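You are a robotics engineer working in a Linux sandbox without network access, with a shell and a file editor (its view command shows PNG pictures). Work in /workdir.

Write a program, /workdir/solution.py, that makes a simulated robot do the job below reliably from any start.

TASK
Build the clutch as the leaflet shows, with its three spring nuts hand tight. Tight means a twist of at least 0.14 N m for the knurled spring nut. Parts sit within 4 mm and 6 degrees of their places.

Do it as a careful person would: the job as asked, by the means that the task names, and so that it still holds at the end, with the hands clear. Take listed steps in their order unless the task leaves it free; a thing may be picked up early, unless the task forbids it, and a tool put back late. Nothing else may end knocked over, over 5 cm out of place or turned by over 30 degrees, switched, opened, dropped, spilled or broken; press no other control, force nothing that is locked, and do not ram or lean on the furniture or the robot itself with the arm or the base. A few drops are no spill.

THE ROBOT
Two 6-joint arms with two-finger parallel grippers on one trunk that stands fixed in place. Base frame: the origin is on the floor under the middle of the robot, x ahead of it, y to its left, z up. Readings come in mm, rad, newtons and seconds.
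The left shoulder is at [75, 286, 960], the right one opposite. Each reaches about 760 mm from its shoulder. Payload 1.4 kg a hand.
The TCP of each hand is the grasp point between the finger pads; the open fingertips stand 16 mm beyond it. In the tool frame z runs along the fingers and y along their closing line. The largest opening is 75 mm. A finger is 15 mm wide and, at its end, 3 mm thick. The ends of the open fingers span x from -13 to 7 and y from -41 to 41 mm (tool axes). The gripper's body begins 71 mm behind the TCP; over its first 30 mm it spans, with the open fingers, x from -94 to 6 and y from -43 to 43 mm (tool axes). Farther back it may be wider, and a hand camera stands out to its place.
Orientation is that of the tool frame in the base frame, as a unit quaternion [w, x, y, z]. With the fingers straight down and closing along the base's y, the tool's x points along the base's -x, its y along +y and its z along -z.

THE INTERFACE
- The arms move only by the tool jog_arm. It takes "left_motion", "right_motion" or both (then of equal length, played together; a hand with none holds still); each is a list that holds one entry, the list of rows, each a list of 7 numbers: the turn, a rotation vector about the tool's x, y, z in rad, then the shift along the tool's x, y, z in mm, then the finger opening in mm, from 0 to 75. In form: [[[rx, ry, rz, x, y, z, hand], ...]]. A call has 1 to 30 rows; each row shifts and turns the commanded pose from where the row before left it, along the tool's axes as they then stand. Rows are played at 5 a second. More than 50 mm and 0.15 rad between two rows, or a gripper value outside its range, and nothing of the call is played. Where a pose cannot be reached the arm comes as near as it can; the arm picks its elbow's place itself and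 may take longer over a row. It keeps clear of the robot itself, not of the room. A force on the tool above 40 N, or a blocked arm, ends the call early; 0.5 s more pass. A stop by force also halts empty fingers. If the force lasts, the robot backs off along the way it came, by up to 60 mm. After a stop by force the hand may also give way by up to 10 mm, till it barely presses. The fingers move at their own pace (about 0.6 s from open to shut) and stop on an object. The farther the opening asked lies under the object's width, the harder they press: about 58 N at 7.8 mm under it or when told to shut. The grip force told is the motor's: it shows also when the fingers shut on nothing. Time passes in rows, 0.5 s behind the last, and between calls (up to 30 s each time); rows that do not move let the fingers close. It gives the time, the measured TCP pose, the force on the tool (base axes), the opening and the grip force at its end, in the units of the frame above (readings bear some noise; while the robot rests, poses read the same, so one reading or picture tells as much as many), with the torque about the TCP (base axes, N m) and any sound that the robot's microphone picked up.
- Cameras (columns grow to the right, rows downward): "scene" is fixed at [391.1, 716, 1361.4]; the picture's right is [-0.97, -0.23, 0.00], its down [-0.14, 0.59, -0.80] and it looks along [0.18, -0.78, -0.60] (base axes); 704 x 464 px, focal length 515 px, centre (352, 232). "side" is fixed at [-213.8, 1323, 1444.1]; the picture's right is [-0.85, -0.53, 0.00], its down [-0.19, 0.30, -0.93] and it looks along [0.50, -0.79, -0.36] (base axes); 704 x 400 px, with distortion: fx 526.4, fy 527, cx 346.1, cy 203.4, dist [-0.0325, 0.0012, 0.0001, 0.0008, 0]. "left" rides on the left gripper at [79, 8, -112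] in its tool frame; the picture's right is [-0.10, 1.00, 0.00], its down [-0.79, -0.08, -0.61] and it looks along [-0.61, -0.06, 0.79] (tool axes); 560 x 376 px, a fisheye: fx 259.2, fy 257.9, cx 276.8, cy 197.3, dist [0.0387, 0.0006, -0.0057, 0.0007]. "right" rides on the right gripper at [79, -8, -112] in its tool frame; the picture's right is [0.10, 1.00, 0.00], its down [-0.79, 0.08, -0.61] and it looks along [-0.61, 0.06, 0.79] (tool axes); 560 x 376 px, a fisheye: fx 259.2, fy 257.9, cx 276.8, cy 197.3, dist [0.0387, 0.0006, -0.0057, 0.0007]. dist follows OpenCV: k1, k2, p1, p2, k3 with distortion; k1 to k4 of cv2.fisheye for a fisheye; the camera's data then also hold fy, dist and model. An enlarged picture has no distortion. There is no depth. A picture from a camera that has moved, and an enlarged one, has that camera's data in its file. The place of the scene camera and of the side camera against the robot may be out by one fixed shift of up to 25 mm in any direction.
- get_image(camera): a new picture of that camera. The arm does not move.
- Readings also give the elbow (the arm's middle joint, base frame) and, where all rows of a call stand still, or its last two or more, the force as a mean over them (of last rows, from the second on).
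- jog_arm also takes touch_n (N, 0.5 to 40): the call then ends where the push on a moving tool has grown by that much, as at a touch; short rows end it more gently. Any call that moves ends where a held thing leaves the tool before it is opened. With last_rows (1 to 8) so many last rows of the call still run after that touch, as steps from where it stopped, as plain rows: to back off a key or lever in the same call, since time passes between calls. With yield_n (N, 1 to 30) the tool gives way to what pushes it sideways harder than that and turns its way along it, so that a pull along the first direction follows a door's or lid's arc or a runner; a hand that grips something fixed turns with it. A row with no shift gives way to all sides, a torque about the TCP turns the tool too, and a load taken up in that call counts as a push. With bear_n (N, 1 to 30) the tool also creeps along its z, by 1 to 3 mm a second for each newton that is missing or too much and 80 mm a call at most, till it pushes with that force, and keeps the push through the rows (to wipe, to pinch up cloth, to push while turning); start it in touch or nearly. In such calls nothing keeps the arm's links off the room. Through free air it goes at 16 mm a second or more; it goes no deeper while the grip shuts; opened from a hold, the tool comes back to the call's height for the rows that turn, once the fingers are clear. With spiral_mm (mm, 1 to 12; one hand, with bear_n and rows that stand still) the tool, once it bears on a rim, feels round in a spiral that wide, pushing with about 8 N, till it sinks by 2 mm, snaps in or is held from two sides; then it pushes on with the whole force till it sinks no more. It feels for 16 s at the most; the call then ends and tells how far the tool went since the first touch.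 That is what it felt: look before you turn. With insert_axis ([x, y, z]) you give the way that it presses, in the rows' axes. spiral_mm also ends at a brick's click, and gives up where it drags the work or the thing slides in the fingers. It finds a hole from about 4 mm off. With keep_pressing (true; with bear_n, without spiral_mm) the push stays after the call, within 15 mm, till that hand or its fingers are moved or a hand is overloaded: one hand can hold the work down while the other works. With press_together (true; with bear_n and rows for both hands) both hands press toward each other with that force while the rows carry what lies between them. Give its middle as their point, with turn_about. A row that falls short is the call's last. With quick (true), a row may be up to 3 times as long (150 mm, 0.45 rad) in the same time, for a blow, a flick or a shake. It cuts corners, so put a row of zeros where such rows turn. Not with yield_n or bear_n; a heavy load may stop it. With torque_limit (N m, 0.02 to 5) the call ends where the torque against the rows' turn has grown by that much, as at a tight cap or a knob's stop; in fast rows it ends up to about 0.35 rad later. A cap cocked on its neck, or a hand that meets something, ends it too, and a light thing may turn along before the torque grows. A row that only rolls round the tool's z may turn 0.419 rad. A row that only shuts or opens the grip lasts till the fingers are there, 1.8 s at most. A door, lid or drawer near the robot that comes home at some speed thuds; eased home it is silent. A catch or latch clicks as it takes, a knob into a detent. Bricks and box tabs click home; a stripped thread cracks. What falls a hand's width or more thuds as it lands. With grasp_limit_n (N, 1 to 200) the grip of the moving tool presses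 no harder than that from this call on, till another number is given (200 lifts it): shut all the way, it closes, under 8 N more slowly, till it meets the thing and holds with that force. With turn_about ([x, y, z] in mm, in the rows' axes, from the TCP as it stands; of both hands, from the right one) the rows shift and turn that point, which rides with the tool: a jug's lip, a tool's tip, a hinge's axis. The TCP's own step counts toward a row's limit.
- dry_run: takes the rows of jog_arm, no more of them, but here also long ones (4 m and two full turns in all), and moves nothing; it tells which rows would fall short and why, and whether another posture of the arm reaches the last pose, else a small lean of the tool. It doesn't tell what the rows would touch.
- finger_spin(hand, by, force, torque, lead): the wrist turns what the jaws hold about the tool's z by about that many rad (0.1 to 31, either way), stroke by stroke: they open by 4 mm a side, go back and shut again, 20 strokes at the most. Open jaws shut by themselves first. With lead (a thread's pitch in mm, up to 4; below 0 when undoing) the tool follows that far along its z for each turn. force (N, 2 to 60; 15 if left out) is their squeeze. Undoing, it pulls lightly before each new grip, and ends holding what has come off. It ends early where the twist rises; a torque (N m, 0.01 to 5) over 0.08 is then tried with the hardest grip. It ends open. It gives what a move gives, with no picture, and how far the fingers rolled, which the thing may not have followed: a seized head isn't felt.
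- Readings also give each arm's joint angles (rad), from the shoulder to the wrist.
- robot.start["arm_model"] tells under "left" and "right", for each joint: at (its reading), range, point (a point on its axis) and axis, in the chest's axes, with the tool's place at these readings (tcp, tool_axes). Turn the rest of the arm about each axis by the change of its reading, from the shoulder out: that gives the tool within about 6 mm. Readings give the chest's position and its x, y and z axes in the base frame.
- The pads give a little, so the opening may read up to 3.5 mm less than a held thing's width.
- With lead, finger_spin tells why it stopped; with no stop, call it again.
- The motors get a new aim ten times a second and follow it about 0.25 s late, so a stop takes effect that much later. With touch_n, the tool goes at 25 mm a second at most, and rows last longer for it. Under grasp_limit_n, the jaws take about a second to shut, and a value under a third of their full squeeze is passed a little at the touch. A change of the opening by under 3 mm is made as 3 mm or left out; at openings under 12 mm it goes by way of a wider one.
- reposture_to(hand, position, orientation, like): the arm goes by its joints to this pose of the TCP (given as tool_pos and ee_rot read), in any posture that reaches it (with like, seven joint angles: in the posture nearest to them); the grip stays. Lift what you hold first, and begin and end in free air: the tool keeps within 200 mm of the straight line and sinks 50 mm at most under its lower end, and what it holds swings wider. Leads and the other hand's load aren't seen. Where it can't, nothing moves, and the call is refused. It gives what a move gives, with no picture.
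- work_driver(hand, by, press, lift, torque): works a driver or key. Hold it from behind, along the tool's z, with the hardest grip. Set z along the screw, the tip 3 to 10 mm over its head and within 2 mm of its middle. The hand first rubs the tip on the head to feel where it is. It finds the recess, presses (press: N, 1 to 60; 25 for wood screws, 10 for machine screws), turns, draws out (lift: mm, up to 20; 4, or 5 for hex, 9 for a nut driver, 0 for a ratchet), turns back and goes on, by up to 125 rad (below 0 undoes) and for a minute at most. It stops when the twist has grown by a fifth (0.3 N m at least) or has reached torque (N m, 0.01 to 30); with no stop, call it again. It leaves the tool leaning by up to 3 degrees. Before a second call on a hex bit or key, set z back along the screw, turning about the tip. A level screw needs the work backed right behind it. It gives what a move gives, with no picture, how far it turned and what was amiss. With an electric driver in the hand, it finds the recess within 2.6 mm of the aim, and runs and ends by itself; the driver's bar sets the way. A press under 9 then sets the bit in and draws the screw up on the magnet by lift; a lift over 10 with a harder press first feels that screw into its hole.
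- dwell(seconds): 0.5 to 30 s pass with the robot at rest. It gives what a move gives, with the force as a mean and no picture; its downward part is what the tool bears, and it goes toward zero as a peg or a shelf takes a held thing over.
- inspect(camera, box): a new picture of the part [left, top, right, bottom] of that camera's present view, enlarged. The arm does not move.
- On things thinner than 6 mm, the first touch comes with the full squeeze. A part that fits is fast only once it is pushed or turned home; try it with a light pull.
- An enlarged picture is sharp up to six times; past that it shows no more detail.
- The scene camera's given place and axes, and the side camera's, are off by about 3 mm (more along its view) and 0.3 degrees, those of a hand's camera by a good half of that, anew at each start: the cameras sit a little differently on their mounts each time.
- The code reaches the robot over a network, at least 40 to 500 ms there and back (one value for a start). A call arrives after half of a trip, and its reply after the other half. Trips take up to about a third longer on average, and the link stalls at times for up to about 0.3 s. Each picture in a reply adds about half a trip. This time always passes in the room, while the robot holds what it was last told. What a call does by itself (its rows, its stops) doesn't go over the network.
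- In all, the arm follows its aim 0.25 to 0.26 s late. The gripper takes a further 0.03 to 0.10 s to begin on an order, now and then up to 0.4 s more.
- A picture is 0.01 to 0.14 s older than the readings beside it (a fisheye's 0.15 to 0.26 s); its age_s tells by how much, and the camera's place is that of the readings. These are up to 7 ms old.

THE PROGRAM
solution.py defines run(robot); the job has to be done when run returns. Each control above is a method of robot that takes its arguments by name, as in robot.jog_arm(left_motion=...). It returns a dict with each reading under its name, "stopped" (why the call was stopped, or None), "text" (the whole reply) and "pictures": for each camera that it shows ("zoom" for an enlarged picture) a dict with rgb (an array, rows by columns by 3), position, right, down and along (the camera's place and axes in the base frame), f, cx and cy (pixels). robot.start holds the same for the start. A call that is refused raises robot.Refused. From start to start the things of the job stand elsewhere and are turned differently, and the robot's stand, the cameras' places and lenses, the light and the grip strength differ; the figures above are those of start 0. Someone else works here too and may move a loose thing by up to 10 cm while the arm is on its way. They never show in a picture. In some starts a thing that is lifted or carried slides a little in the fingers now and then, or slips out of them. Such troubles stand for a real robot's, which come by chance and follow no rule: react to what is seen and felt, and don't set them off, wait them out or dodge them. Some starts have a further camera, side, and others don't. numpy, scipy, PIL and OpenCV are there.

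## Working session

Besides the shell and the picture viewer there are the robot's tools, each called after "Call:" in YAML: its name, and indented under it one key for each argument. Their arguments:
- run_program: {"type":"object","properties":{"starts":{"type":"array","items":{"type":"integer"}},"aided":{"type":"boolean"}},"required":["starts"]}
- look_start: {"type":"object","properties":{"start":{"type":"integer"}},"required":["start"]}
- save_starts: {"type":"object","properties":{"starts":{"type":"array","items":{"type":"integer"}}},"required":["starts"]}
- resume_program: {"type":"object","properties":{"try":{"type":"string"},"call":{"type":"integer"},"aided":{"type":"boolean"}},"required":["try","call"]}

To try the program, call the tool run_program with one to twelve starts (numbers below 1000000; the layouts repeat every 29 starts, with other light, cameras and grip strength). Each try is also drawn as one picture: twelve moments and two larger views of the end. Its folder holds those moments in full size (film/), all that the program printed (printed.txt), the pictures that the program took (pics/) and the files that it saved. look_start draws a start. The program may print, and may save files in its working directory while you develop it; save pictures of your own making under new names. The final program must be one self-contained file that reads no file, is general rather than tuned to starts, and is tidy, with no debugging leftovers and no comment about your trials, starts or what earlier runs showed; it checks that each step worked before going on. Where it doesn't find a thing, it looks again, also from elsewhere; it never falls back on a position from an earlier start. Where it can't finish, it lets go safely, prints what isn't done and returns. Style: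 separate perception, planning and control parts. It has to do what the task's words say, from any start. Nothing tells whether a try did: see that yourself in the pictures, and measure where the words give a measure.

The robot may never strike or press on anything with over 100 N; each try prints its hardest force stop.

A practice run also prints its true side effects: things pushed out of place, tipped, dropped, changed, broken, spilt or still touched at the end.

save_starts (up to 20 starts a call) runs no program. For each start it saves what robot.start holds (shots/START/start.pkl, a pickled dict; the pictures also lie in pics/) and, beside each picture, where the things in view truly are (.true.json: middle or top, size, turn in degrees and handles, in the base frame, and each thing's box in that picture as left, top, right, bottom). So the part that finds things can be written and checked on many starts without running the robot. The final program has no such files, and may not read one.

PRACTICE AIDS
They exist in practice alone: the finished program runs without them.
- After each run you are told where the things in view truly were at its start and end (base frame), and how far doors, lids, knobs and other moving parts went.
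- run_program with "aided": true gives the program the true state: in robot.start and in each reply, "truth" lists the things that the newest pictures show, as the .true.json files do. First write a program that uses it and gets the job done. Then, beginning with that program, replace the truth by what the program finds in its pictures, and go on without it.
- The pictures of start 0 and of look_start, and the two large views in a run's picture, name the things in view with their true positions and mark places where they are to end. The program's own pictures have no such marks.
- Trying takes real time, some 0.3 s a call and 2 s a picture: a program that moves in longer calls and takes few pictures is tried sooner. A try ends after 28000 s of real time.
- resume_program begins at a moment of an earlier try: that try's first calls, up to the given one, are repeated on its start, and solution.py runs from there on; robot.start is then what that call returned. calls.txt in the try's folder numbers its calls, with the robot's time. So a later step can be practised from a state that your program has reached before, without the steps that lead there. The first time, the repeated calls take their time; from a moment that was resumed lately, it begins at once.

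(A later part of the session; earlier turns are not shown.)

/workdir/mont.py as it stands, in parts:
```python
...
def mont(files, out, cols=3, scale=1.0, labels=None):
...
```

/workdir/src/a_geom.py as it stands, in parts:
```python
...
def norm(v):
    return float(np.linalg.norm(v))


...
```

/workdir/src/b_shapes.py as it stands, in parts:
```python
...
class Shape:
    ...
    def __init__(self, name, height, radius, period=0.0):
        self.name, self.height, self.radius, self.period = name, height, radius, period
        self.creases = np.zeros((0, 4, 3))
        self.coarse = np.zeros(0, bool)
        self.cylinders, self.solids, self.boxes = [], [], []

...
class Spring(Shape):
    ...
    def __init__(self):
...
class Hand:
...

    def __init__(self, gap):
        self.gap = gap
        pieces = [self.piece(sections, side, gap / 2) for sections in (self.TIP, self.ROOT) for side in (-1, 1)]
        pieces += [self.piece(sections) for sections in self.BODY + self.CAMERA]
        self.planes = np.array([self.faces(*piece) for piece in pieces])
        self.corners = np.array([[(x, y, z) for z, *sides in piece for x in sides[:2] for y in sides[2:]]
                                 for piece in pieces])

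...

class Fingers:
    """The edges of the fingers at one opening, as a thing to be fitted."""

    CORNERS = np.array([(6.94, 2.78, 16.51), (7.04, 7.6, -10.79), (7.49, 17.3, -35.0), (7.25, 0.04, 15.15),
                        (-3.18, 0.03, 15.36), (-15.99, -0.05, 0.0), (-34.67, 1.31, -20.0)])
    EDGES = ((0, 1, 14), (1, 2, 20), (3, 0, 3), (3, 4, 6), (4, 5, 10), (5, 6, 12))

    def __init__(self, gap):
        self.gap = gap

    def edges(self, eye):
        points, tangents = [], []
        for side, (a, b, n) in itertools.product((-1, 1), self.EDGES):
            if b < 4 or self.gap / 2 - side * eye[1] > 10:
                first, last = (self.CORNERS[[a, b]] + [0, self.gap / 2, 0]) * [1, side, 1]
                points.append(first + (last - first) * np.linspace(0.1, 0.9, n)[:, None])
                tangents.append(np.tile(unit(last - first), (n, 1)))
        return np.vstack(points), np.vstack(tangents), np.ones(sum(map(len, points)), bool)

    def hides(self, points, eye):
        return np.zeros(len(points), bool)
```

```bash
cd /workdir && python3 - <<'E'
def sub(p,a,b,n=1):
    s=open(p).read();assert a in s,(p,a);open(p,'w').write(s.replace(a,b,n))
sub('src/b_shapes.py','class Fingers:','class Fingers(Shape):')
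sub('src/b_shapes.py','''    def __init__(self, gap):
        self.gap = gap

    def edges''','''    def __init__(self, gap):
        super().__init__("fingers", 0.0, 0.0)
        self.gap = gap

    def edges''')
E
```

```text
(no output)
```

Call:
run_program:
  starts: [23]
  aided: true

```text
start 23: the program ran to its end; ended at 627 s after 428 calls; force stops 0; side effects: cl plate on the floor; picture: runs/023_start23/film.png
truly, at the start (base frame, mm): clutch basket middle [502.0, -14.0, 786.0], turned -84.0 degrees; friction plate middle [456.0, 166.0, 760.0], turned -87.0 degrees; steel plate middle [449.0, 316.0, 759.0], turned -87.0 degrees; friction plate middle [599.0, 323.0, 760.0], turned -87.0 degrees; steel plate middle [606.0, 173.0, 759.0], turned -87.0 degrees; friction plate middle [620.0, -190.0, 760.0], turned -90.0 degrees; clutch lifter middle [489.0, -395.0, 759.0], turned 152.0 degrees; pressure plate middle [620.0, -340.0, 770.0], turned -90.0 degrees; spring cup middle [525.0, -176.0, 760.0], turned -94.0 degrees; clutch spring middle [483.0, -130.0, 765.0], turned -177.0 degrees; spring cup middle [417.0, -282.0, 760.0], turned -156.0 degrees; clutch spring middle [469.0, -334.0, 765.0], turned 91.0 degrees; spring cup middle [471.0, -286.0, 760.0], turned 108.0 degrees; clutch spring middle [520.0, -344.0, 765.0], turned -110.0 degrees; knurled spring nut middle [430.0, -165.0, 755.0], turned -90.0 degrees; knurled spring nut middle [471.0, -240.0, 755.0], turned 131.0 degrees
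truly, at the end (base frame, mm): 
Not done: no friction plate was found
```

```bash
cd /workdir && ./L | cut -c1-210 | sed -n '/SURVEYED/,$p' | head -90; ./L | tail -12 | cut -c1-200
```

```text
  74 c51 SURVEYED missing []
  82 c52 travel left lag [-1.   1.4  1.5] [-0.1  0.1  0.2] r 449
  82 c53 #37 left tray q 0.84 176 innov [-1.  -0.9 -0.2] [ 0.1  0.1 -0.3] sur 1
  82 c54 #38 left plate q 0.69 334 innov [ 0.6 -1.8  0.9] [ 0.1 -0.  -0.2] sur 1
  82 c54 MOVE friction plate [599.9 324.8 758. ] tilt 0.0 yaw 17.7 left cost 2.33 pitch 40 rest False
  88 c55 travel left lag [0.1 0.6 3.8] [ 0.3 -0.4  0.1] r 489
  88 c56 #39 left plate q 0.67 396 innov [0.6 1.4 1.4] [-0.1 -0.4  0.3] sur 2
  91 c58 #40 left plate q 0.65 380 innov [ 0.4  0.7 -0. ] [0.1 0.  0.1] sur 1
  93 c60   settle 2 [ 0.1  1.  -1.2] [0.2 0.  0.3] -> [-0.3  0.   0.6] [ 0.1  0.1 -0.1] press -1.8 
  98 c64   lower -0.3,0.0,-15.0/-2 1.1,0.0,-10.9/-1 -0.8,-0.5,-6.5/-0 -1.1,-0.2,-2.8/1 -0.3,-0.0,0.8/0 turn [-0.   0.2 -0. ]
  98 c65 #41 left plate q 0.67 359 innov [-0.1 -0.5 -0.7] [0.  0.  0.1] sur 3
  98 c65   settle 0 [-0.4 -0.5  0.2] [-0.   0.2  0. ] -> [-0.4 -0.5  0.2] [-0.   0.2  0. ] press 0.3 
  98 c65   TRUTH before grip (array([ 1.8, -2.6,  0.4]), 'tilt', 0, 'believed 0', 'z', [758.0, 761.0])
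 100 c66 grip 17.10 expected 19.00
 103 c68 #42 left plate q 0.68 338 innov [ 0.8 -0.2  0.2] [-0.2 -0.1 -0.5] sur 1
 103 c68 in hand [-3.   0.3 -0.5] [ 0.3 -0.   0.6]
 103 c68 placing [ 0. -0. 76.] tilt 0.0 yaw 135.0 pitch 40 cost 2.17
 112 c70 travel right lag [ 0.  -0.3 -1.3] [-0.1  0.3 -0.3] r 477
 120 c72 travel left lag [-0.3  1.6  1. ] [0.3 0.4 0. ] r 534
 120 c73 #43 left basket q 0.71 794 innov [-0.5 -1.2 -0. ] [ 0.1  0.1 -0. ] sur 2
 120 c73 #44 left plate q 0.66 336 innov [ 0.1 -0.1 -0.1] [-0.2  0.  -0.2] sur 2
 120 c74 #45 right basket q 0.71 786 innov [-1.1  0.4 -0.6] [-0.3 -0.1  0.2] sur 3
 120 c74 #46 right plate q 0.66 248 innov [ 0.  -0.4 -0.2] [ 0.1 -0.  -0.3] sur 2
 120 c75 #47 scene basket q 0.06 468 innov [-0.  -0.   0.1] [ 0.  0. -0.] UNSEEN
 120 c76 #48 side basket q 0.32 817 innov [-10.4 -10.5   3.8] [0.2 0.  0.1] UNSEEN
 126 c79   settle 3 [-0.1 -2.7 -9.6] [-0.2 -0.3  0.3] -> [ 0.6  0.6 -0.4] [ 0.1  0.1 -0.1] press -1.7 
 131 c83   lower 0.6,0.6,-22.9/-2 -0.3,0.4,-17.8/0 0.2,0.1,-11.5/1 -0.6,0.2,-5.0/2 1.6,0.0,0.9/1 turn [-0.  -0.3  0.1]
 135 c86   settle 3 [ 1.6  0.  -0.1] [-0.  -0.3  0.1] -> [-0.2  0.4  0.5] [-0.1  0.   0.1] press -2.0 
 135 c87 #49 left basket q 0.68 642 innov [0.3 0.4 0.1] [ 0.1  0.1 -0.1] sur 1
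 135 c87 #50 left plate q 0.66 322 innov [-0.  -0.1 -0.2] [-0.   0.  -0.1] sur 2
 135 c88 #51 right basket q 0.69 568 innov [-0.   0.   0.1] [-0.1 -0.   0. ] sur 1
 135 c88 #52 right plate q 0.70 248 innov [ 0.1 -0.3 -0.4] [-0.   0.  -0.2] sur 4
 135 c88   lined [-0.1  1.   0.9] [-0.   0.   0.3]
 137 c89 TROUBLE a part slipped out of the left hand
 137 c89 search ['friction plate'] [466. -52. 740.]
 143 c91 travel left lag [ 3.   1.5 -0.2] [ 0.2 -0.2  0. ] r 251
 148 c92 travel right lag [-0.4 -0.4  1.2] [ 0.6 -0.1 -0.2] r 459
 148 c93 #53 right basket q 0.72 892 innov [ 0.5 -0.2  1.3] [ 0.  -0.1  0.1] sur 1
 148 c94 #54 right tray q 0.80 139 innov [ 0.2  0.4 -0.9] [ 0.1 -0.   0.1] sur 3
 148 c95 #55 identify_plate 0.14 friction plate [377.4 -99.4 756.9] tilt 10.1 yaw 37.4
 148 c95 search ['friction plate'] [417. -36. 740.]
 152 c96 travel right lag [-1.5  0.4 -2.5] [-0.1  0.2  0.1] r 426
 152 c97 #56 right basket q 0.73 1018 innov [ 0.5 -0.6  0.9] [ 0.  -0.  -0.1] sur 1
 152 c99 #57 identify_plate 0.15 friction plate [ 359.5 -101.9  758.2] tilt 3.7 yaw -1.7
 152 c99 search ['friction plate'] [505. -15. 740.]
 156 c100 travel right lag [-2.1  1.5 -2. ] [-0.1  0.2  0.2] r 422
 156 c101 #58 right basket q 0.74 947 innov [ 0.8 -0.8  0.4] [-0.1 -0.  -0.1] sur 1
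 156 c103 #59 identify_plate 0.13 friction plate [580.2  49.5 755.9] tilt 5.2 yaw 32.5
 156 c103 search ['friction plate'] [ 447. -176.  740.]
 160 c104 travel right lag [-0.2  1.6 -0.6] [-0.1 -0.1  0.3] r 390
 160 c105 #60 right basket q 0.69 421 innov [ 0.2 -1.7 -1.1] [-0.2  0.  -0.1] sur 3
 160 c106 #61 right tray q 0.80 236 innov [-0.2 -0.3 -0.3] [ 0.  -0.  -0.1] sur 1
 160 c107 #62 identify_plate 0.17 friction plate [ 367.7 -165.6  753.6] tilt 4.5 yaw 30.1
 160 c107 search ['friction plate'] [ 617. -177.  740.]
 165 c108 travel right lag [-2.   1.3  1.3] [ 0.1 -0.3 -0. ] r 463
 165 c109 #63 right basket q 0.56 106 innov [ 0.1 -0.3  0.2] [ 0.   0.1 -0.1] sur 2
 165 c110 #64 right tray q 0.78 236 innov [ 0.4 -0.7  1. ] [-0.2 -0.1  0.1] sur 4
 165 c111 #65 identify_plate 0.18 friction plate [ 599.7 -108.6  753.2] tilt 4.5 yaw 21.2
 165 c111 search ['friction plate'] [433. 151. 740.]
 172 c112 travel left lag [-0.9  1.8 -0.7] [0.4 0.1 0. ] r 403
 172 c113 #66 left basket q 0.74 919 innov [-2.2 -2.3  0.3] [-0.  -0.3 -0.4] sur 2
 172 c114 #67 left tray q 0.76 195 innov [ 0.6 -2.3 -0.5] [ 0.  -0.  -0.1] sur 4
 172 c115 #68 identify_plate 0.28 friction plate [328.9 107.7 750.6] tilt 5.0 yaw 30.8
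 172 c115 search ['friction plate'] [603. 160. 740.]
 176 c116 travel left lag [ 0.1 -0.8 -0.1] [ 0.3 -0.2 -0.1] r 475
 176 c117 #69 left basket q 0.73 561 innov [ 0.7  0.9 -0.7] [ 0.  -0.1  0.2] sur 1
 176 c118 #70 left tray q 0.83 218 innov [-0.3 -0.1 -0.5] [0.  0.  0.1] sur 2
 176 c119 #71 identify_plate 0.21 friction plate [688.5 222.  751.5] tilt 9.5 yaw 13.8
 176 c119 search ['friction plate'] [ 446. -346.  740.]
 181 c120 travel right lag [ 0.  -0.4 -1.7] [-0.2  0.3  0.3] r 374
 181 c121 #72 right tray q 0.76 188 innov [ 0.4 -1.   0.1] [-0.  -0.  -0.1] sur 1
 181 c122 #73 identify_plate 0.18 friction plate [ 382.6 -318.2  760.9] tilt 8.7 yaw 14.2
 181 c122 search ['friction plate'] [ 616. -347.  740.]
 184 c123 travel right lag [0.8 1.  0.8] [ 0.1 -0.4  0. ] r 455
 184 c124 #74 right tray q 0.75 197 innov [-0.5 -0.8 -0.2] [-0.1  0.1  0. ] sur 1
 184 c125 #75 identify_plate 0.18 friction plate [ 500.1 -298.5  759.7] tilt 8.3 yaw 31.7
 184 c125 search ['friction plate'] [425. 321. 740.]
 189 c126 travel left lag [ 0.2 -2.3 -0.4] [ 0.2  0.5 -0.2] r 368
 189 c127 #76 left tray q 0.77 229 innov [ 0.6  0.8 -0.1] [ 0. -0. -0.] sur 1
 189 c128 #77 identify_plate 0.24 friction plate [382.5 244.9 750. ] tilt 4.1 yaw -1.8
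 189 c128 search ['friction plate'] [594. 330. 740.]
 193 c129 travel left lag [0.  0.1 0. ] [ 0.5 -0.1 -0. ] r 449
 193 c130 #78 left tray q 0.84 275 innov [-0.4 -2.2 -0.3] [-0.1  0.  -0.3] sur 3
 193 c131 #79 identify_plate 0.21 friction plate [688.8 220.4 753.1] tilt 9.8 yaw 31.2
 197 c132 travel left lag [-0.2  2.1 -2.7] [0.2 0.3 0.2] r 348
 197 c133 #80 left tray q 0.81 226 innov [-0.2 -1.4 -0.5] [ 0.   0.  -0.2] sur 2
 197 c134 #81 identify_plate 0.26 friction plate [468.7  69.7 754.6] tilt 10.0 yaw 1.6
 197 c135 #82 left plate q 0.84 363 innov [-0.7 -1.2  1.3] [-0.1 -0.  -0.1] sur 3
 197 c135 MOVE friction plate [457.1 167.7 758.1] tilt 0.1 yaw 2.7 left cost 2.13 pitch 25 rest False
 207 c136 !! jog_arm heard: thud, thud
 616 c412 #241 left tray q 0.86 267 innov [-0.1 -0.8 -0.4] [ 0.1  0.  -0.1] sur 1
 616 c413 #242 identify_plate 0.19 friction plate [617.9 172.6 750.9] tilt 11.4 yaw 32.0
 616 c413 search ['friction plate'] [594. 329. 740.]
 620 c414 travel left lag [ 0.9  1.6 -2.4] [ 0.4  0.2 -0.1] r 448
 620 c415 #243 left tray q 0.83 299 innov [ 0.1  0.7 -0.1] [0.  0.  0.1] sur 0
 620 c416 #244 identify_plate 0.21 friction plate [688.6 341.4 755.5] tilt 0.9 yaw 31.5
 620 c416 search ['friction plate'] [504. -14. 740.]
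 625 c417 travel right lag [-0.7 -2.  -0.6] [ 0.   0.2 -0.2] r 453
 625 c418 #245 right basket q 0.74 906 innov [-0.4  1.3  0.6] [0.2 0.1 0.2] sur 3
 625 c420 #246 identify_plate 0.15 friction plate [414.5   2.2 755.4] tilt 7.4 yaw 14.5
 625 c420 GAVE UP no friction plate was found
 625 c420 END cpu 100.07
```

```bash
cd /workdir && sed -n '84,92p' runs/023_start23/calls.txt | cut -c1-330; grep -n '!!\|TROUBLE\|grip ' runs/023_start23/log.txt | cut -c1-200; cat mont.py | head -20; ls runs/023_start23 runs/023_start23/dbg | head -80 | tr '\n' ' '
```

```text
84 132.7 s jog_arm
85 133.8 s jog_arm
86 135.0 s jog_arm
87 135.2 s inspect
88 135.8 s inspect
89 137.3 s jog_arm
90 139.1 s jog_arm
91 143.5 s jog_arm
92 148.4 s jog_arm
67:  98 c65   TRUTH before grip (array([ 1.8, -2.6,  0.4]), 'tilt', 0, 'believed 0', 'z', [758.0, 761.0])
68: 100 c66 grip 17.10 expected 19.00
88: 137 c89 TROUBLE a part slipped out of the left hand
144: 207 c136 !! jog_arm heard: thud, thud
152: 217 c146   TRUTH before grip (array([ 0.7, -1. ,  0.4]), 'tilt', 0, 'believed 0', 'z', [758.0, 761.0])
153: 219 c147 grip 18.50 expected 19.00
195: 281 c187   TRUTH before grip (array([ 0.8, -0.9, -0. ]), 'tilt', 0, 'believed 0', 'z', [758.0, 760.0])
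196: 283 c188 grip 11.50 expected 13.00
242: 346 c230   TRUTH before grip (array([0.9, 0.7, 0.4]), 'tilt', 0, 'believed 0', 'z', [758.0, 761.0])
243: 348 c231 grip 10.50 expected 13.50
295: 422 c284   TRUTH before grip (array([ 0.8, -1.4,  0. ]), 'tilt', 0, 'believed 0', 'z', [758.0, 760.0])
296: 423 c285 grip 11.50 expected 13.00
import sys, cv2, numpy as np
def mont(files, out, cols=3, scale=1.0, labels=None):
    ims=[cv2.imread(f) if isinstance(f,str) else f for f in files]
    ims=[cv2.resize(i,None,fx=scale,fy=scale,interpolation=cv2.INTER_AREA if scale<1 else cv2.INTER_CUBIC) for i in ims]
    h=max(i.shape[0] for i in ims); w=max(i.shape[1] for i in ims)
    rows=(len(ims)+cols-1)//cols
    M=np.zeros((rows*h,cols*w,3),np.uint8)
    for k,i in enumerate(ims):
        r,c=divmod(k,cols); M[r*h:r*h+i.shape[0],c*w:c*w+i.shape[1]]=i
        l=labels[k] if labels else (files[k].split('/')[-1] if isinstance(files[k],str) else str(k))
        cv2.putText(M,l,(c*w+3,r*h+14),0,0.45,(0,255,255),1)
    cv2.imwrite(out,M)
if __name__=='__main__':
    mont(sys.argv[4:],sys.argv[1],int(sys.argv[2]),float(sys.argv[3]))
runs/023_start23: calls.txt dbg film film.png log.txt pics printed.txt solution.py views  runs/023_start23/dbg: 001_scene_clutch_basket.jpg 002_left_clutch_basket.jpg 003_left_clutch_basket.jpg 004_left_clutch_basket.jpg 005_left_plate_tray.jpg 006_left_plate_tray.jpg 007_identify_plate.jpg 008_identify_plate.jpg 009_identify_plate.jpg 010_identify_plate.jpg 011_identify_small.jpg 012_identify_small.jpg 013_identify_small.jpg 014_identify_small.jpg 015_identify_small.jpg 016_right_clutch_basket.jpg 017_right_clutch_basket.jpg 018_right_clutch_basket.jpg 019_right_parts_tray.jpg 020_right_parts_tray.jpg 021_identify_plate.jpg 022_identify_plate.jpg 023_identify_small.jpg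 024_identify_small.jpg 025_identify_small.jpg 026_identify_small.jpg 027_identify_small.jpg 028_identify_small.jpg 029_right_clutch_basket.jpg 030_right_parts_tray.jpg 031_identify_small.jpg 032_identify_small.jpg 033_right_parts_tray.jpg 034_identify_small.jpg 035_identify_small.jpg 036_identify_small.jpg 037_left_plate_tray.jpg 038_left_friction_plate.jpg 039_left_friction_plate.jpg 040_left_friction_plate.jpg 041_left_friction_plate.jpg 042_left_friction_plate.jpg 043_left_clutch_basket.jpg 044_left_friction_plate.jpg 045_right_clutch_basket.jpg 046_right_friction_plate.jpg 047_scene_clutch_basket.jpg 048_side_clutch_basket.jpg 049_left_clutch_basket.jpg 050_left_friction_plate.jpg 051_right_clutch_basket.jpg 052_right_friction_plate.jpg 053_right_clutch_basket.jpg 054_right_parts_tray.jpg 055_identify_plate.jpg 056_right_clutch_basket.jpg 057_identify_plate.jpg 058_right_clutch_basket.jpg 059_identify_plate.jpg 060_right_clutch_basket.jpg 061_right_parts_tray.jpg 062_identify_plate.jpg 063_right_clutch_basket.jpg 064_right_parts_tray.jpg 065_identify_plate.jpg 066_left_clutch_basket.jpg 067_left_plate_tray.jpg 068_identify_plate.jpg 
```

View /workdir/runs/023_start23/film.png

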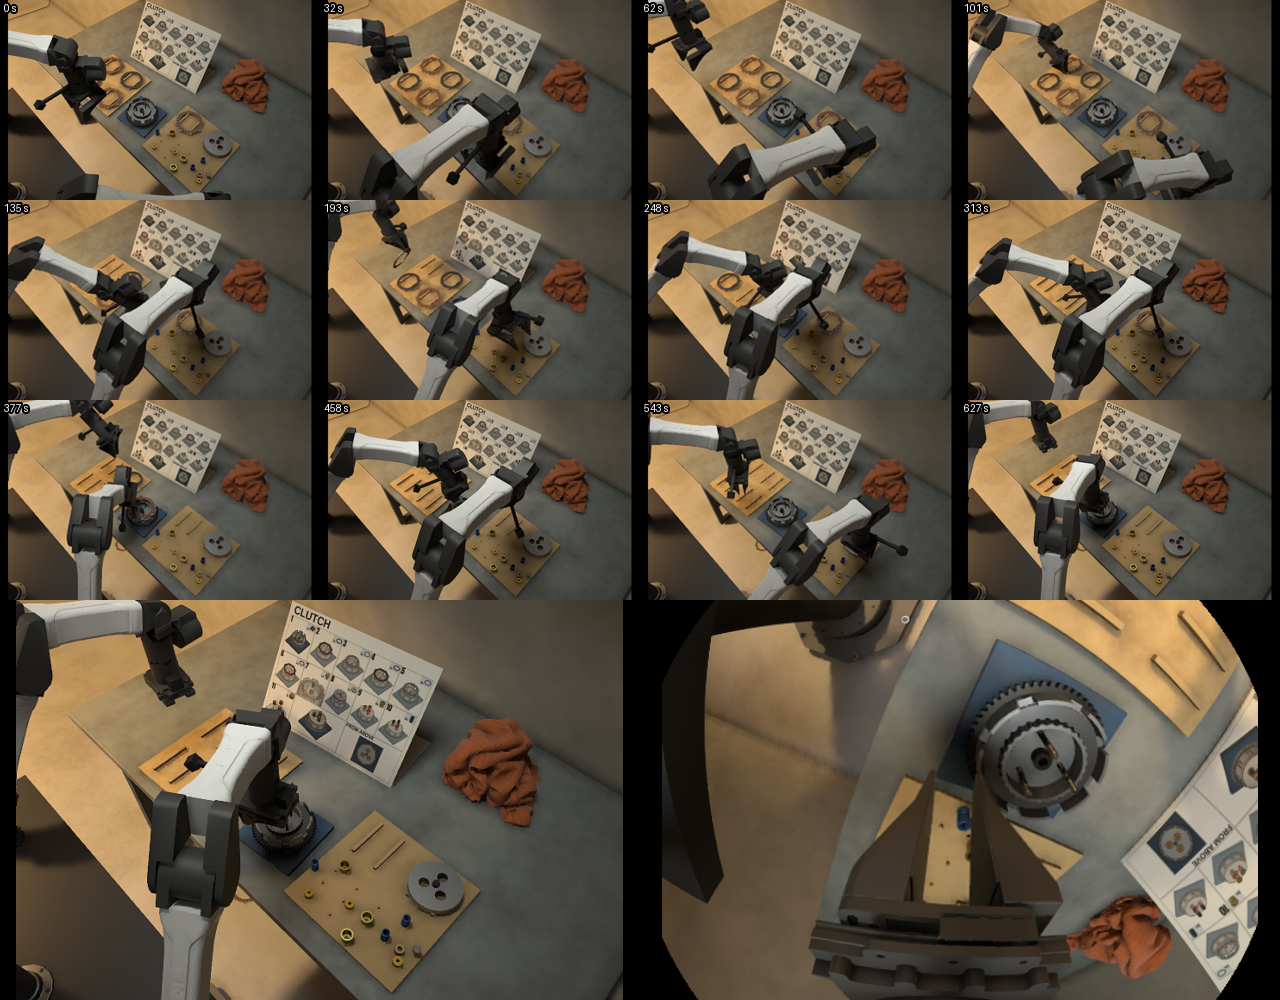

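```bash
cd /workdir && sed -n '143,335p' runs/023_start23/log.txt | grep -v 'travel\|UNSEEN\|tray q\|basket q\|plate q' | cut -c1-250; d=runs/023_start23/dbg; python3 mont.py tmp/m.png 3 0.75 $d/041* $d/042* $d/050* $d/052* $d/088* $d/089*
```

```text
 197 c135 MOVE friction plate [457.1 167.7 758.1] tilt 0.1 yaw 2.7 left cost 2.13 pitch 25 rest False
 207 c136 !! jog_arm heard: thud, thud
 213 c141   settle 1 [-0.9 -0.9 -1.9] [-0.2 -0.1  0.1] -> [ 0.1  0.9 -0.7] [ 0.1 -0.2  0. ] press -1.2 
 217 c145   lower 0.1,0.9,-16.2/-1 -1.4,0.3,-13.7/1 0.1,0.4,-8.2/1 -0.4,0.1,-3.9/1 0.0,0.0,0.2/1 turn [-0.   0.  -0.1]
 217 c146   settle 0 [-0.1 -0.7  0.2] [-0.1  0.1 -0.1] -> [-0.1 -0.7  0.2] [-0.1  0.1 -0.1] press 1.2 
 217 c146   TRUTH before grip (array([ 0.7, -1. ,  0.4]), 'tilt', 0, 'believed 0', 'z', [758.0, 761.0])
 219 c147 grip 18.50 expected 19.00
 222 c149 in hand [ 0.2 -0.1 -0.6] [ 0.6 -0.4  0.8]
 222 c149 placing [ 0.  -0.  74.3] tilt 0.0 yaw 180.0 pitch 25 cost 2.00
 239 c158   settle 2 [-0.8 -1.7 -8.9] [-0.2 -0.6 -0.1] -> [ 0.1 -0.6  0.8] [-0.3 -0.1 -0.1] press -2.3 
 245 c163   lower 0.1,-0.6,-23.4/-2 -0.7,0.3,-17.5/-1 -0.1,0.3,-10.8/-1 0.7,0.1,-3.9/-1 -1.3,0.7,-3.3/2 1.3,-0.0,3.6/-2 turn [-0.1 -0.2  0.1]
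 248 c165   settle 2 [ 1.3 -0.   2.6] [-0.1 -0.2  0.1] -> [ 0.  -0.   0.9] [ 0.  -0.1  0. ] press -1.9 
 248 c167   lined [0.3 0.4 1.3] [-0.  -0.   0.1]
 248 c167   lower 0.3,0.4,1.3/-2 turn [-0.  -0.   0.1]
 248 c167   TRUTH lowered None
 248 c168 release [ 0.4 -0.4 73. ] tilt 0.0 yaw 179.9
 262 c175 seated ['#100', '#101'] 0.73(42,t1) 0.34(65,t2) 0.39(53,t15) 0.35(54,t12) 0.31(52,t14) 0.37(51,t10) 0.41(50,t10) 0.41(53,t15) [ 0.4  0.1 42.2] tilt 0.5 yaw 180.0
 262 c175   TRUTH seated None
 268 c178 #103 identify_plate 0.17 friction plate [554.3 241.  760.1] tilt 6.1 yaw 31.0
 268 c179 MOVE steel plate [449.8 317.5 758.1] tilt 0.0 yaw 8.8 left cost 1.91 pitch 25 rest False
 277 c183   settle 0 [-0.3 -0.7 -1.5] [-0.2  0.3 -0.2] -> [-0.3 -0.7 -1.5] [-0.2  0.3 -0.2] press 0.0 
 281 c186   lower -0.3,-0.7,-16.0/0 1.6,-0.0,-9.4/-2 1.1,0.1,-5.1/-1 0.5,-0.2,-0.1/-1 turn [ 0.  -0.4 -0. ]
 281 c187   settle 0 [ 0.6 -0.1 -0.4] [ 0.1 -0.4  0. ] -> [ 0.6 -0.1 -0.4] [ 0.1 -0.4  0. ] press -0.8 
 281 c187   TRUTH before grip (array([ 0.8, -0.9, -0. ]), 'tilt', 0, 'believed 0', 'z', [758.0, 760.0])
 283 c188 grip 11.50 expected 13.00
 285 c190 in hand [ 2.5 -1.4 -1. ] [-1.   0.3 -2.1]
 285 c190 placing [ 0.  -0.  73.8] tilt 0.0 yaw 108.0 pitch 25 cost 1.79
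 301 c198   settle 1 [-0.3 -2.8 -8.2] [ 0.  -0.4 -0.2] -> [-0.1 -0.4 -0.8] [-0.1 -0.2 -0.1] press -0.8 
 308 c203   lower -0.1,-0.4,-25.5/-1 0.3,-1.2,-19.2/-0 -0.4,-0.1,-10.5/-2 0.6,-0.7,-4.5/-1 0.2,0.6,-0.9/0 -0.3,0.3,0.4/-0 turn [ 0.  -0.1  0.1]
 308 c203   settle 0 [-0.3  0.3 -0.6] [ 0.  -0.1  0.1] -> [-0.3  0.3 -0.6] [ 0.  -0.1  0.1] press -0.2 
 308 c205   lined [-0.1  0.8 -0.8] [ 0.  -0.1  0.1]
 311 c207   settle 2 [-0.1  0.8 -0.8] [ 0.  -0.1  0.1] -> [0.1 0.2 0.7] [-0.   0.1  0. ] press -1.9 
 311 c208   lined [0.3 0.1 0.8] [-0.   0.1 -0. ]
 311 c208   lower 0.3,0.1,0.8/-2 turn [-0.   0.1 -0. ]
 311 c208   TRUTH lowered None
 311 c209 release [ 0.  -0.3 73. ] tilt 0.1 yaw 108.0
 320 c215 seated ['#124', '#125'] 0.73(45,t0) 0.38(63,t2) 0.40(54,t15) 0.42(52,t14) 0.42(53,t14) 0.44(55,t11) 0.38(54,t9) 0.41(55,t10) [ 0.3 -0.9 44.9] tilt 0.5 yaw 111.8
 320 c215   TRUTH seated None
 330 c219 #127 identify_plate 0.20 friction plate [ 514.1 -130.3  759.2] tilt 7.2 yaw 22.8
 330 c220 MOVE friction plate [ 621.1 -190.3  758.1] tilt 0.0 yaw -0.0 right cost 3.17 pitch 35 rest False
 341 c225   settle 1 [ 0.7 -1.7 -0.9] [-0.2 -0.3  0. ] -> [-0.2  0.5 -0.4] [-0.2 -0.1  0. ] press -0.6 
 346 c229   lower -0.2,0.5,-14.4/-1 0.1,0.4,-11.0/1 0.0,0.4,-5.4/0 -0.4,0.7,-0.7/0 -0.6,0.0,0.2/0 turn [ 0.   0.1 -0.1]
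 346 c230   settle 0 [-0.7  0.4  0.1] [ 0.   0.1 -0. ] -> [-0.7  0.4  0.1] [ 0.   0.1 -0. ] press 0.2 
 346 c230   TRUTH before grip (array([0.9, 0.7, 0.4]), 'tilt', 0, 'believed 0', 'z', [758.0, 761.0])
 348 c231 grip 10.50 expected 13.50
 351 c233 in hand [ 1.   0.7 -2.5] [ 4.2 -0.   6.4]
 351 c233 placing [ 0.  -0.  74.2] tilt 0.0 yaw 45.0 pitch 35 cost 1.73
 366 c241   settle 1 [  0.4  -1.2 -10. ] [ 0.2 -0.5 -0.1] -> [ 0.3  0.  -2.3] [ 0.  -0.2 -0.1] press 0.3 
 371 c245   lower 0.3,0.0,-26.6/0 -0.1,0.1,-20.4/1 0.5,0.7,-11.8/-2 -1.0,0.1,-8.5/2 0.4,0.5,-0.4/-1 turn [ 0.2 -0.2 -0. ]
 373 c247   settle 2 [ 0.4  0.5 -1.4] [ 0.2 -0.2 -0. ] -> [-0.   0.3 -1.2] [ 0.1 -0.1 -0.1] press -1.2 
 373 c249   lined [ 0.7 -0.7 -1.1] [ 0.1 -0.1 -0.2]
 384 c257   settle 8 [ 0.7 -0.7 -1.1] [ 0.1 -0.1 -0.2] -> [0.9 0.7 0.8] [ 0.2 -0.2  0. ] press -3.3 UNSETTLED
 384 c258   lined [1.4 0.4 0.9] [ 0.1 -0.2  0. ]
 390 c263   settle 5 [1.4 0.4 0.9] [ 0.1 -0.2  0. ] -> [-0.4  0.2  0.2] [0.1 0.1 0.2] press -2.6 
 390 c264   lined [-0.4  0.2  0.1] [0.  0.1 0.1]
 390 c264   lower -0.4,0.2,0.1/-3 turn [0.  0.1 0.1]
 390 c264   TRUTH lowered None
 390 c265 release [ 0.2  0.4 74.2] tilt 0.1 yaw 44.9
 398 c271 seated ['#152', '#153'] 0.73(47,t0) 0.33(64,t0) 0.37(56,t12) 0.38(52,t10) 0.38(56,t8) 0.38(56,t11) 0.40(54,t12) 0.38(55,t11) [ 0.1  0.7 46.9] tilt 0.3 yaw 44.9
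 398 c271   TRUTH seated None
 408 c275 #155 identify_plate 0.22 friction plate [702.4 255.5 759.6] tilt 15.0 yaw 25.3
 408 c276 MOVE steel plate [607.  174.4 758. ] tilt 0.0 yaw 8.8 left cost 1.72 pitch 35 rest False
 418 c280   settle 0 [ 0.  -0.9 -2.1] [-0.2  0.1 -0. ] -> [ 0.  -0.9 -2.1] [-0.2  0.1 -0. ] press 0.0 
 422 c283   lower 0.0,-0.9,-16.6/0 -0.2,-1.1,-11.4/-0 0.4,-0.3,-5.7/-1 0.4,0.3,0.0/-2 turn [ 0.1 -0.  -0.1]
 422 c284   settle 0 [ 0.5 -0.  -0. ] [ 0.1 -0.1 -0.1] -> [ 0.5 -0.  -0. ] [ 0.1 -0.1 -0.1] press -1.6 
 422 c284   TRUTH before grip (array([ 0.8, -1.4,  0. ]), 'tilt', 0, 'believed 0', 'z', [758.0, 760.0])
 423 c285 grip 11.50 expected 13.00
 426 c287 in hand [ 1.2 -1.2 -1.7] [-1.8 -0.  -2.2]
 426 c287 placing [ 0.  -0.  74.5] tilt 0.0 yaw 132.0 pitch 35 cost 1.56
 441 c295   settle 2 [-0.3 -2.5 -7.8] [-0.1 -0.6  0.1] -> [ 0.7 -0.   1.5] [-0.1 -0.2  0.1] press -3.1 
 446 c299   lower 0.7,-0.0,-22.5/-3 0.1,-0.3,-18.4/-0 0.1,-0.3,-10.1/-2 0.1,0.4,-3.7/-1 1.0,-0.7,1.4/-3 turn [0.  0.2 0. ]
 447 c300   settle 1 [ 1.  -0.7  0.4] [0.  0.2 0. ] -> [-0.1 -0.1  0.8] [0.1 0.1 0. ] press -2.9 
 447 c302   lined [0.4 0.5 1. ] [0.1 0.1 0.1]
 447 c302   lower 0.4,0.5,1.0/-3 turn [0.1 0.1 0.1]
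 447 c302   TRUTH lowered None
 447 c303 release [ 0.4 -0.4 73.5] tilt 0.2 yaw 131.9
 456 c309 seated ['#173', '#174'] 0.77(50,t0) 0.41(65,t4) 0.48(58,t11) 0.45(56,t8) 0.41(55,t8) 0.41(59,t8) 0.47(56,t8) 0.47(56,t8) [ 0.5  0.6 50.1] tilt 0.4 yaw 133.1
 456 c309   TRUTH seated None
 456 c309 search ['friction plate'] [ 446. -175.  740.]
 466 c314 #177 identify_plate 0.14 friction plate [ 534.8 -121.1  753.4] tilt 2.0 yaw 0.2
 466 c314 search ['friction plate'] [ 446. -345.  740.]
 471 c317 #179 identify_plate 0.21 friction plate [ 368.2 -279.6  755.9] tilt 6.8 yaw 31.0
 471 c317 search ['friction plate'] [416. -35. 740.]
```

View /workdir/tmp/m.png

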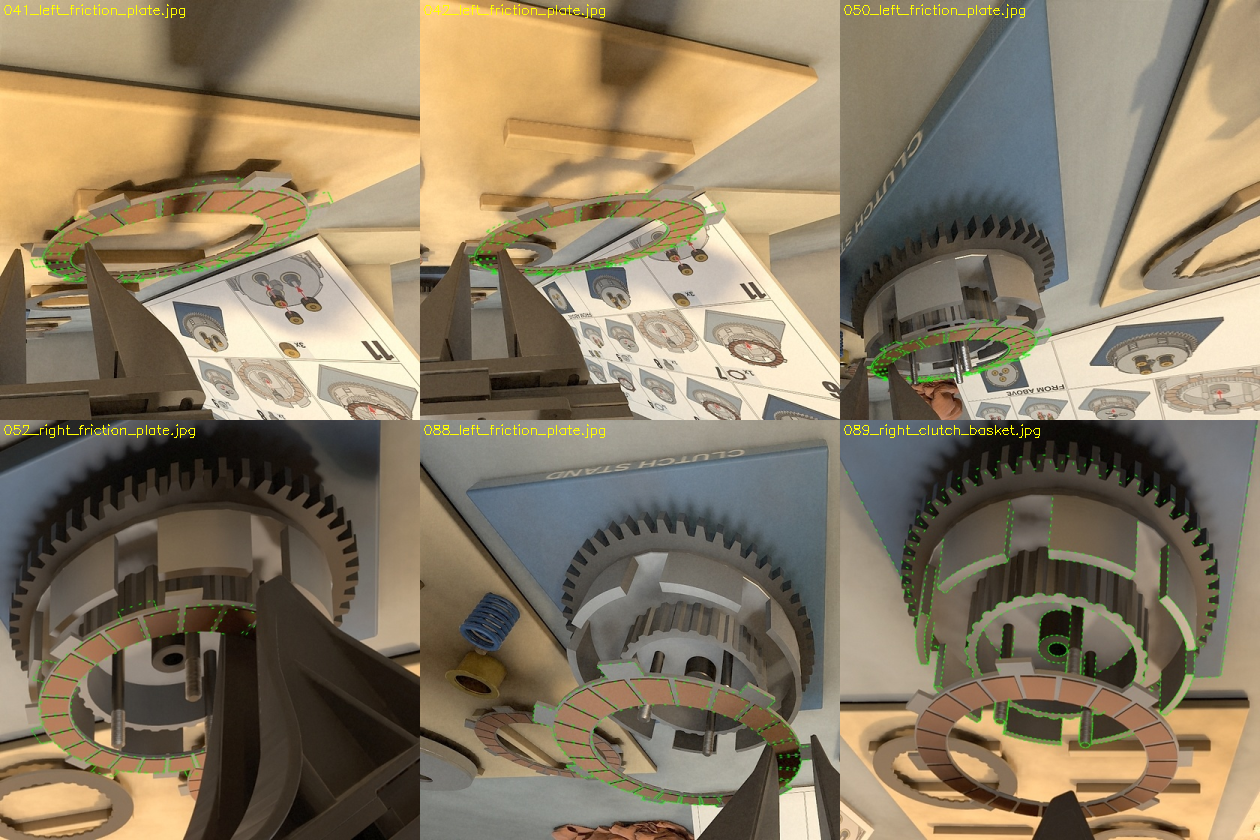

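```bash
cd /workdir && cp solution.py tmp/main_solution.py
cat > solution.py <<'E'
import numpy as np
from scipy.spatial.transform import Rotation as Ro
def run(robot):
    f=open('log.txt','w');S={'r':robot.start}
    def jog(ds,o,**k):
        R=Ro.from_quat(np.roll(S['r']['left_ee_rot'],-1)).as_matrix()
        S['r']=r=robot.jog_arm(left_motion=[[[0,0,0,*map(float,R.T@np.array(d,float)),o] for d in ds]],**k);return r
    def st(w):
        r=S['r'];t=[t for t in robot.get_image(camera='left')['truth'] if t['name']=='friction plate']
        t=min(t,key=lambda t:np.linalg.norm(np.array(t['centre'])-[599,323,780]),default={})
        print(w,'gap',r['left_finger_gap'],'F',r['left_grasp_force'],t.get('centre'),t.get('tilt'),t.get('yaw'),r['stopped'],file=f,flush=True)
    st('start')
    for F in (8,14,22,32,45):
        jog([(0,0,0)]*3,0,grasp_limit_n=F);st(f'F{F} shut')
        jog([(0,0,6)]*5,0);st(' up')
        for i in range(3):
            jog([(3,0,2),(-3,3,0),(0,-3,-2),(0,0,0),(0,0,12),(0,0,-12)]*5,0)
        st(' shaken')
        S['r']=robot.dwell(seconds=20);st(' waited')
        jog([(0,0,-6)]*5+[(0,0,0)],0);jog([(0,0,0)]*2,31)
E
```

```text
(no output)
```

Call:
resume_program:
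  try: "runs/023_start23"
  call: 64
  aided: true

```text
start 23: the program ran to its end; ended at 349 s after 61 calls; force stops 0; side effects: none; picture: runs/024_start23/film.png
truly, at the start (base frame, mm): clutch basket middle [502.0, -14.0, 786.0], turned -84.0 degrees; friction plate middle [456.0, 166.0, 760.0], turned -87.0 degrees; steel plate middle [449.0, 316.0, 759.0], turned -87.0 degrees; friction plate middle [599.0, 323.0, 760.0], turned -87.0 degrees; steel plate middle [606.0, 173.0, 759.0], turned -87.0 degrees; friction plate middle [620.0, -190.0, 760.0], turned -90.0 degrees; clutch lifter middle [489.0, -395.0, 759.0], turned 152.0 degrees; pressure plate middle [620.0, -340.0, 770.0], turned -90.0 degrees; spring cup middle [525.0, -176.0, 760.0], turned -94.0 degrees; clutch spring middle [483.0, -130.0, 765.0], turned -177.0 degrees; spring cup middle [417.0, -282.0, 760.0], turned -156.0 degrees; clutch spring middle [469.0, -334.0, 765.0], turned 91.0 degrees; spring cup middle [471.0, -286.0, 760.0], turned 108.0 degrees; clutch spring middle [520.0, -344.0, 765.0], turned -110.0 degrees; knurled spring nut middle [430.0, -165.0, 755.0], turned -90.0 degrees; knurled spring nut middle [471.0, -240.0, 755.0], turned 131.0 degrees
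truly, at the end (base frame, mm): clutch basket middle [502.0, -14.0, 786.0], turned -84.0 degrees; friction plate middle [456.0, 166.0, 760.0], turned -87.0 degrees; steel plate middle [449.0, 316.0, 759.0], turned -87.0 degrees; friction plate middle [594.0, 328.0, 760.0], turned -87.0 degrees; steel plate middle [606.0, 173.0, 759.0], turned -87.0 degrees; friction plate middle [620.0, -190.0, 760.0], turned -90.0 degrees; clutch lifter middle [489.0, -395.0, 759.0], turned 152.0 degrees; pressure plate middle [620.0, -340.0, 770.0], turned -90.0 degrees; spring cup middle [525.0, -176.0, 760.0], turned -94.0 degrees; clutch spring middle [483.0, -130.0, 765.0], turned -177.0 degrees; spring cup middle [417.0, -282.0, 760.0], turned -156.0 degrees; clutch spring middle [469.0, -334.0, 765.0], turned 91.0 degrees; spring cup middle [471.0, -286.0, 760.0], turned 108.0 degrees; clutch spring middle [520.0, -344.0, 765.0], turned -110.0 degrees; knurled spring nut middle [430.0, -165.0, 755.0], turned -90.0 degrees; knurled spring nut middle [471.0, -240.0, 755.0], turned 131.0 degrees
```

```bash
cd /workdir && ./L
```

```text
/workdir/runs/024_start23
start gap 32.5 F 0.2 [599.0, 323.0, 760.0] 0 -87.0 None
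F8 shut gap 17.8 F 10.1 [598.0, 324.0, 760.0] 0 -87.0 None
 up gap 17.8 F 10.5 [595.0, 323.0, 783.0] 1 -87.0 None
 shaken gap 17.8 F 10.7 [597.0, 325.0, 789.0] 0 -87.0 None
 waited gap 17.8 F 10.0 [597.0, 325.0, 789.0] 0 -87.0 None
F14 shut gap 10.8 F 8.4 [596.0, 326.0, 760.0] 1 -87.0 None
 up gap 10.8 F 8.4 [591.0, 325.0, 781.0] 0 -87.0 None
 shaken gap 10.8 F 8.9 [593.0, 326.0, 789.0] 0 -87.0 None
 waited gap 10.8 F 9.1 [593.0, 327.0, 789.0] 0 -87.0 None
F22 shut gap 10.8 F 20.6 [593.0, 328.0, 760.0] 0 -87.0 None
 up gap 10.8 F 21.0 [591.0, 327.0, 781.0] 1 -87.0 None
 shaken gap 10.8 F 21.1 [594.0, 327.0, 789.0] 0 -87.0 None
 waited gap 10.8 F 20.5 [594.0, 327.0, 789.0] 0 -87.0 None
F32 shut gap 10.8 F 27.6 [594.0, 327.0, 760.0] 0 -87.0 None
 up gap 10.8 F 28.1 [590.0, 327.0, 782.0] 1 -87.0 None
 shaken gap 10.8 F 28.3 [591.0, 328.0, 787.0] 1 -87.0 None
 waited gap 10.8 F 28.4 [590.0, 327.0, 786.0] 1 -87.0 None
F45 shut gap 10.5 F 39.2 [594.0, 328.0, 760.0] 0 -87.0 None
 up gap 10.5 F 39.4 [590.0, 327.0, 782.0] 1 -87.0 None
 shaken gap 10.5 F 39.3 [594.0, 328.0, 789.0] 0 -87.0 None
 waited gap 10.5 F 39.8 [594.0, 328.0, 789.0] 0 -87.0 None
```

```bash
cd /workdir && ls runs/024_start23/pics | head -8; python3 - <<'E'
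import cv2,glob,sys
from mont import mont
fs=sorted(glob.glob('runs/024_start23/pics/*left.png'))
ims=[cv2.resize(cv2.imread(fs[i])[120:230,215:385],None,fx=3.6,fy=3.6,interpolation=cv2.INTER_CUBIC)[::-1,::-1] for i in (0,1,2,5,6,18)]
mont(ims,'tmp/m.png',2,1.0,['start','F8','F8 up','F14','F14 up','F45 up'])
E
```

```text
080_left.json
080_left.png
083_left.json
083_left.png
085_left.json
085_left.png
092_left.json
092_left.png
```

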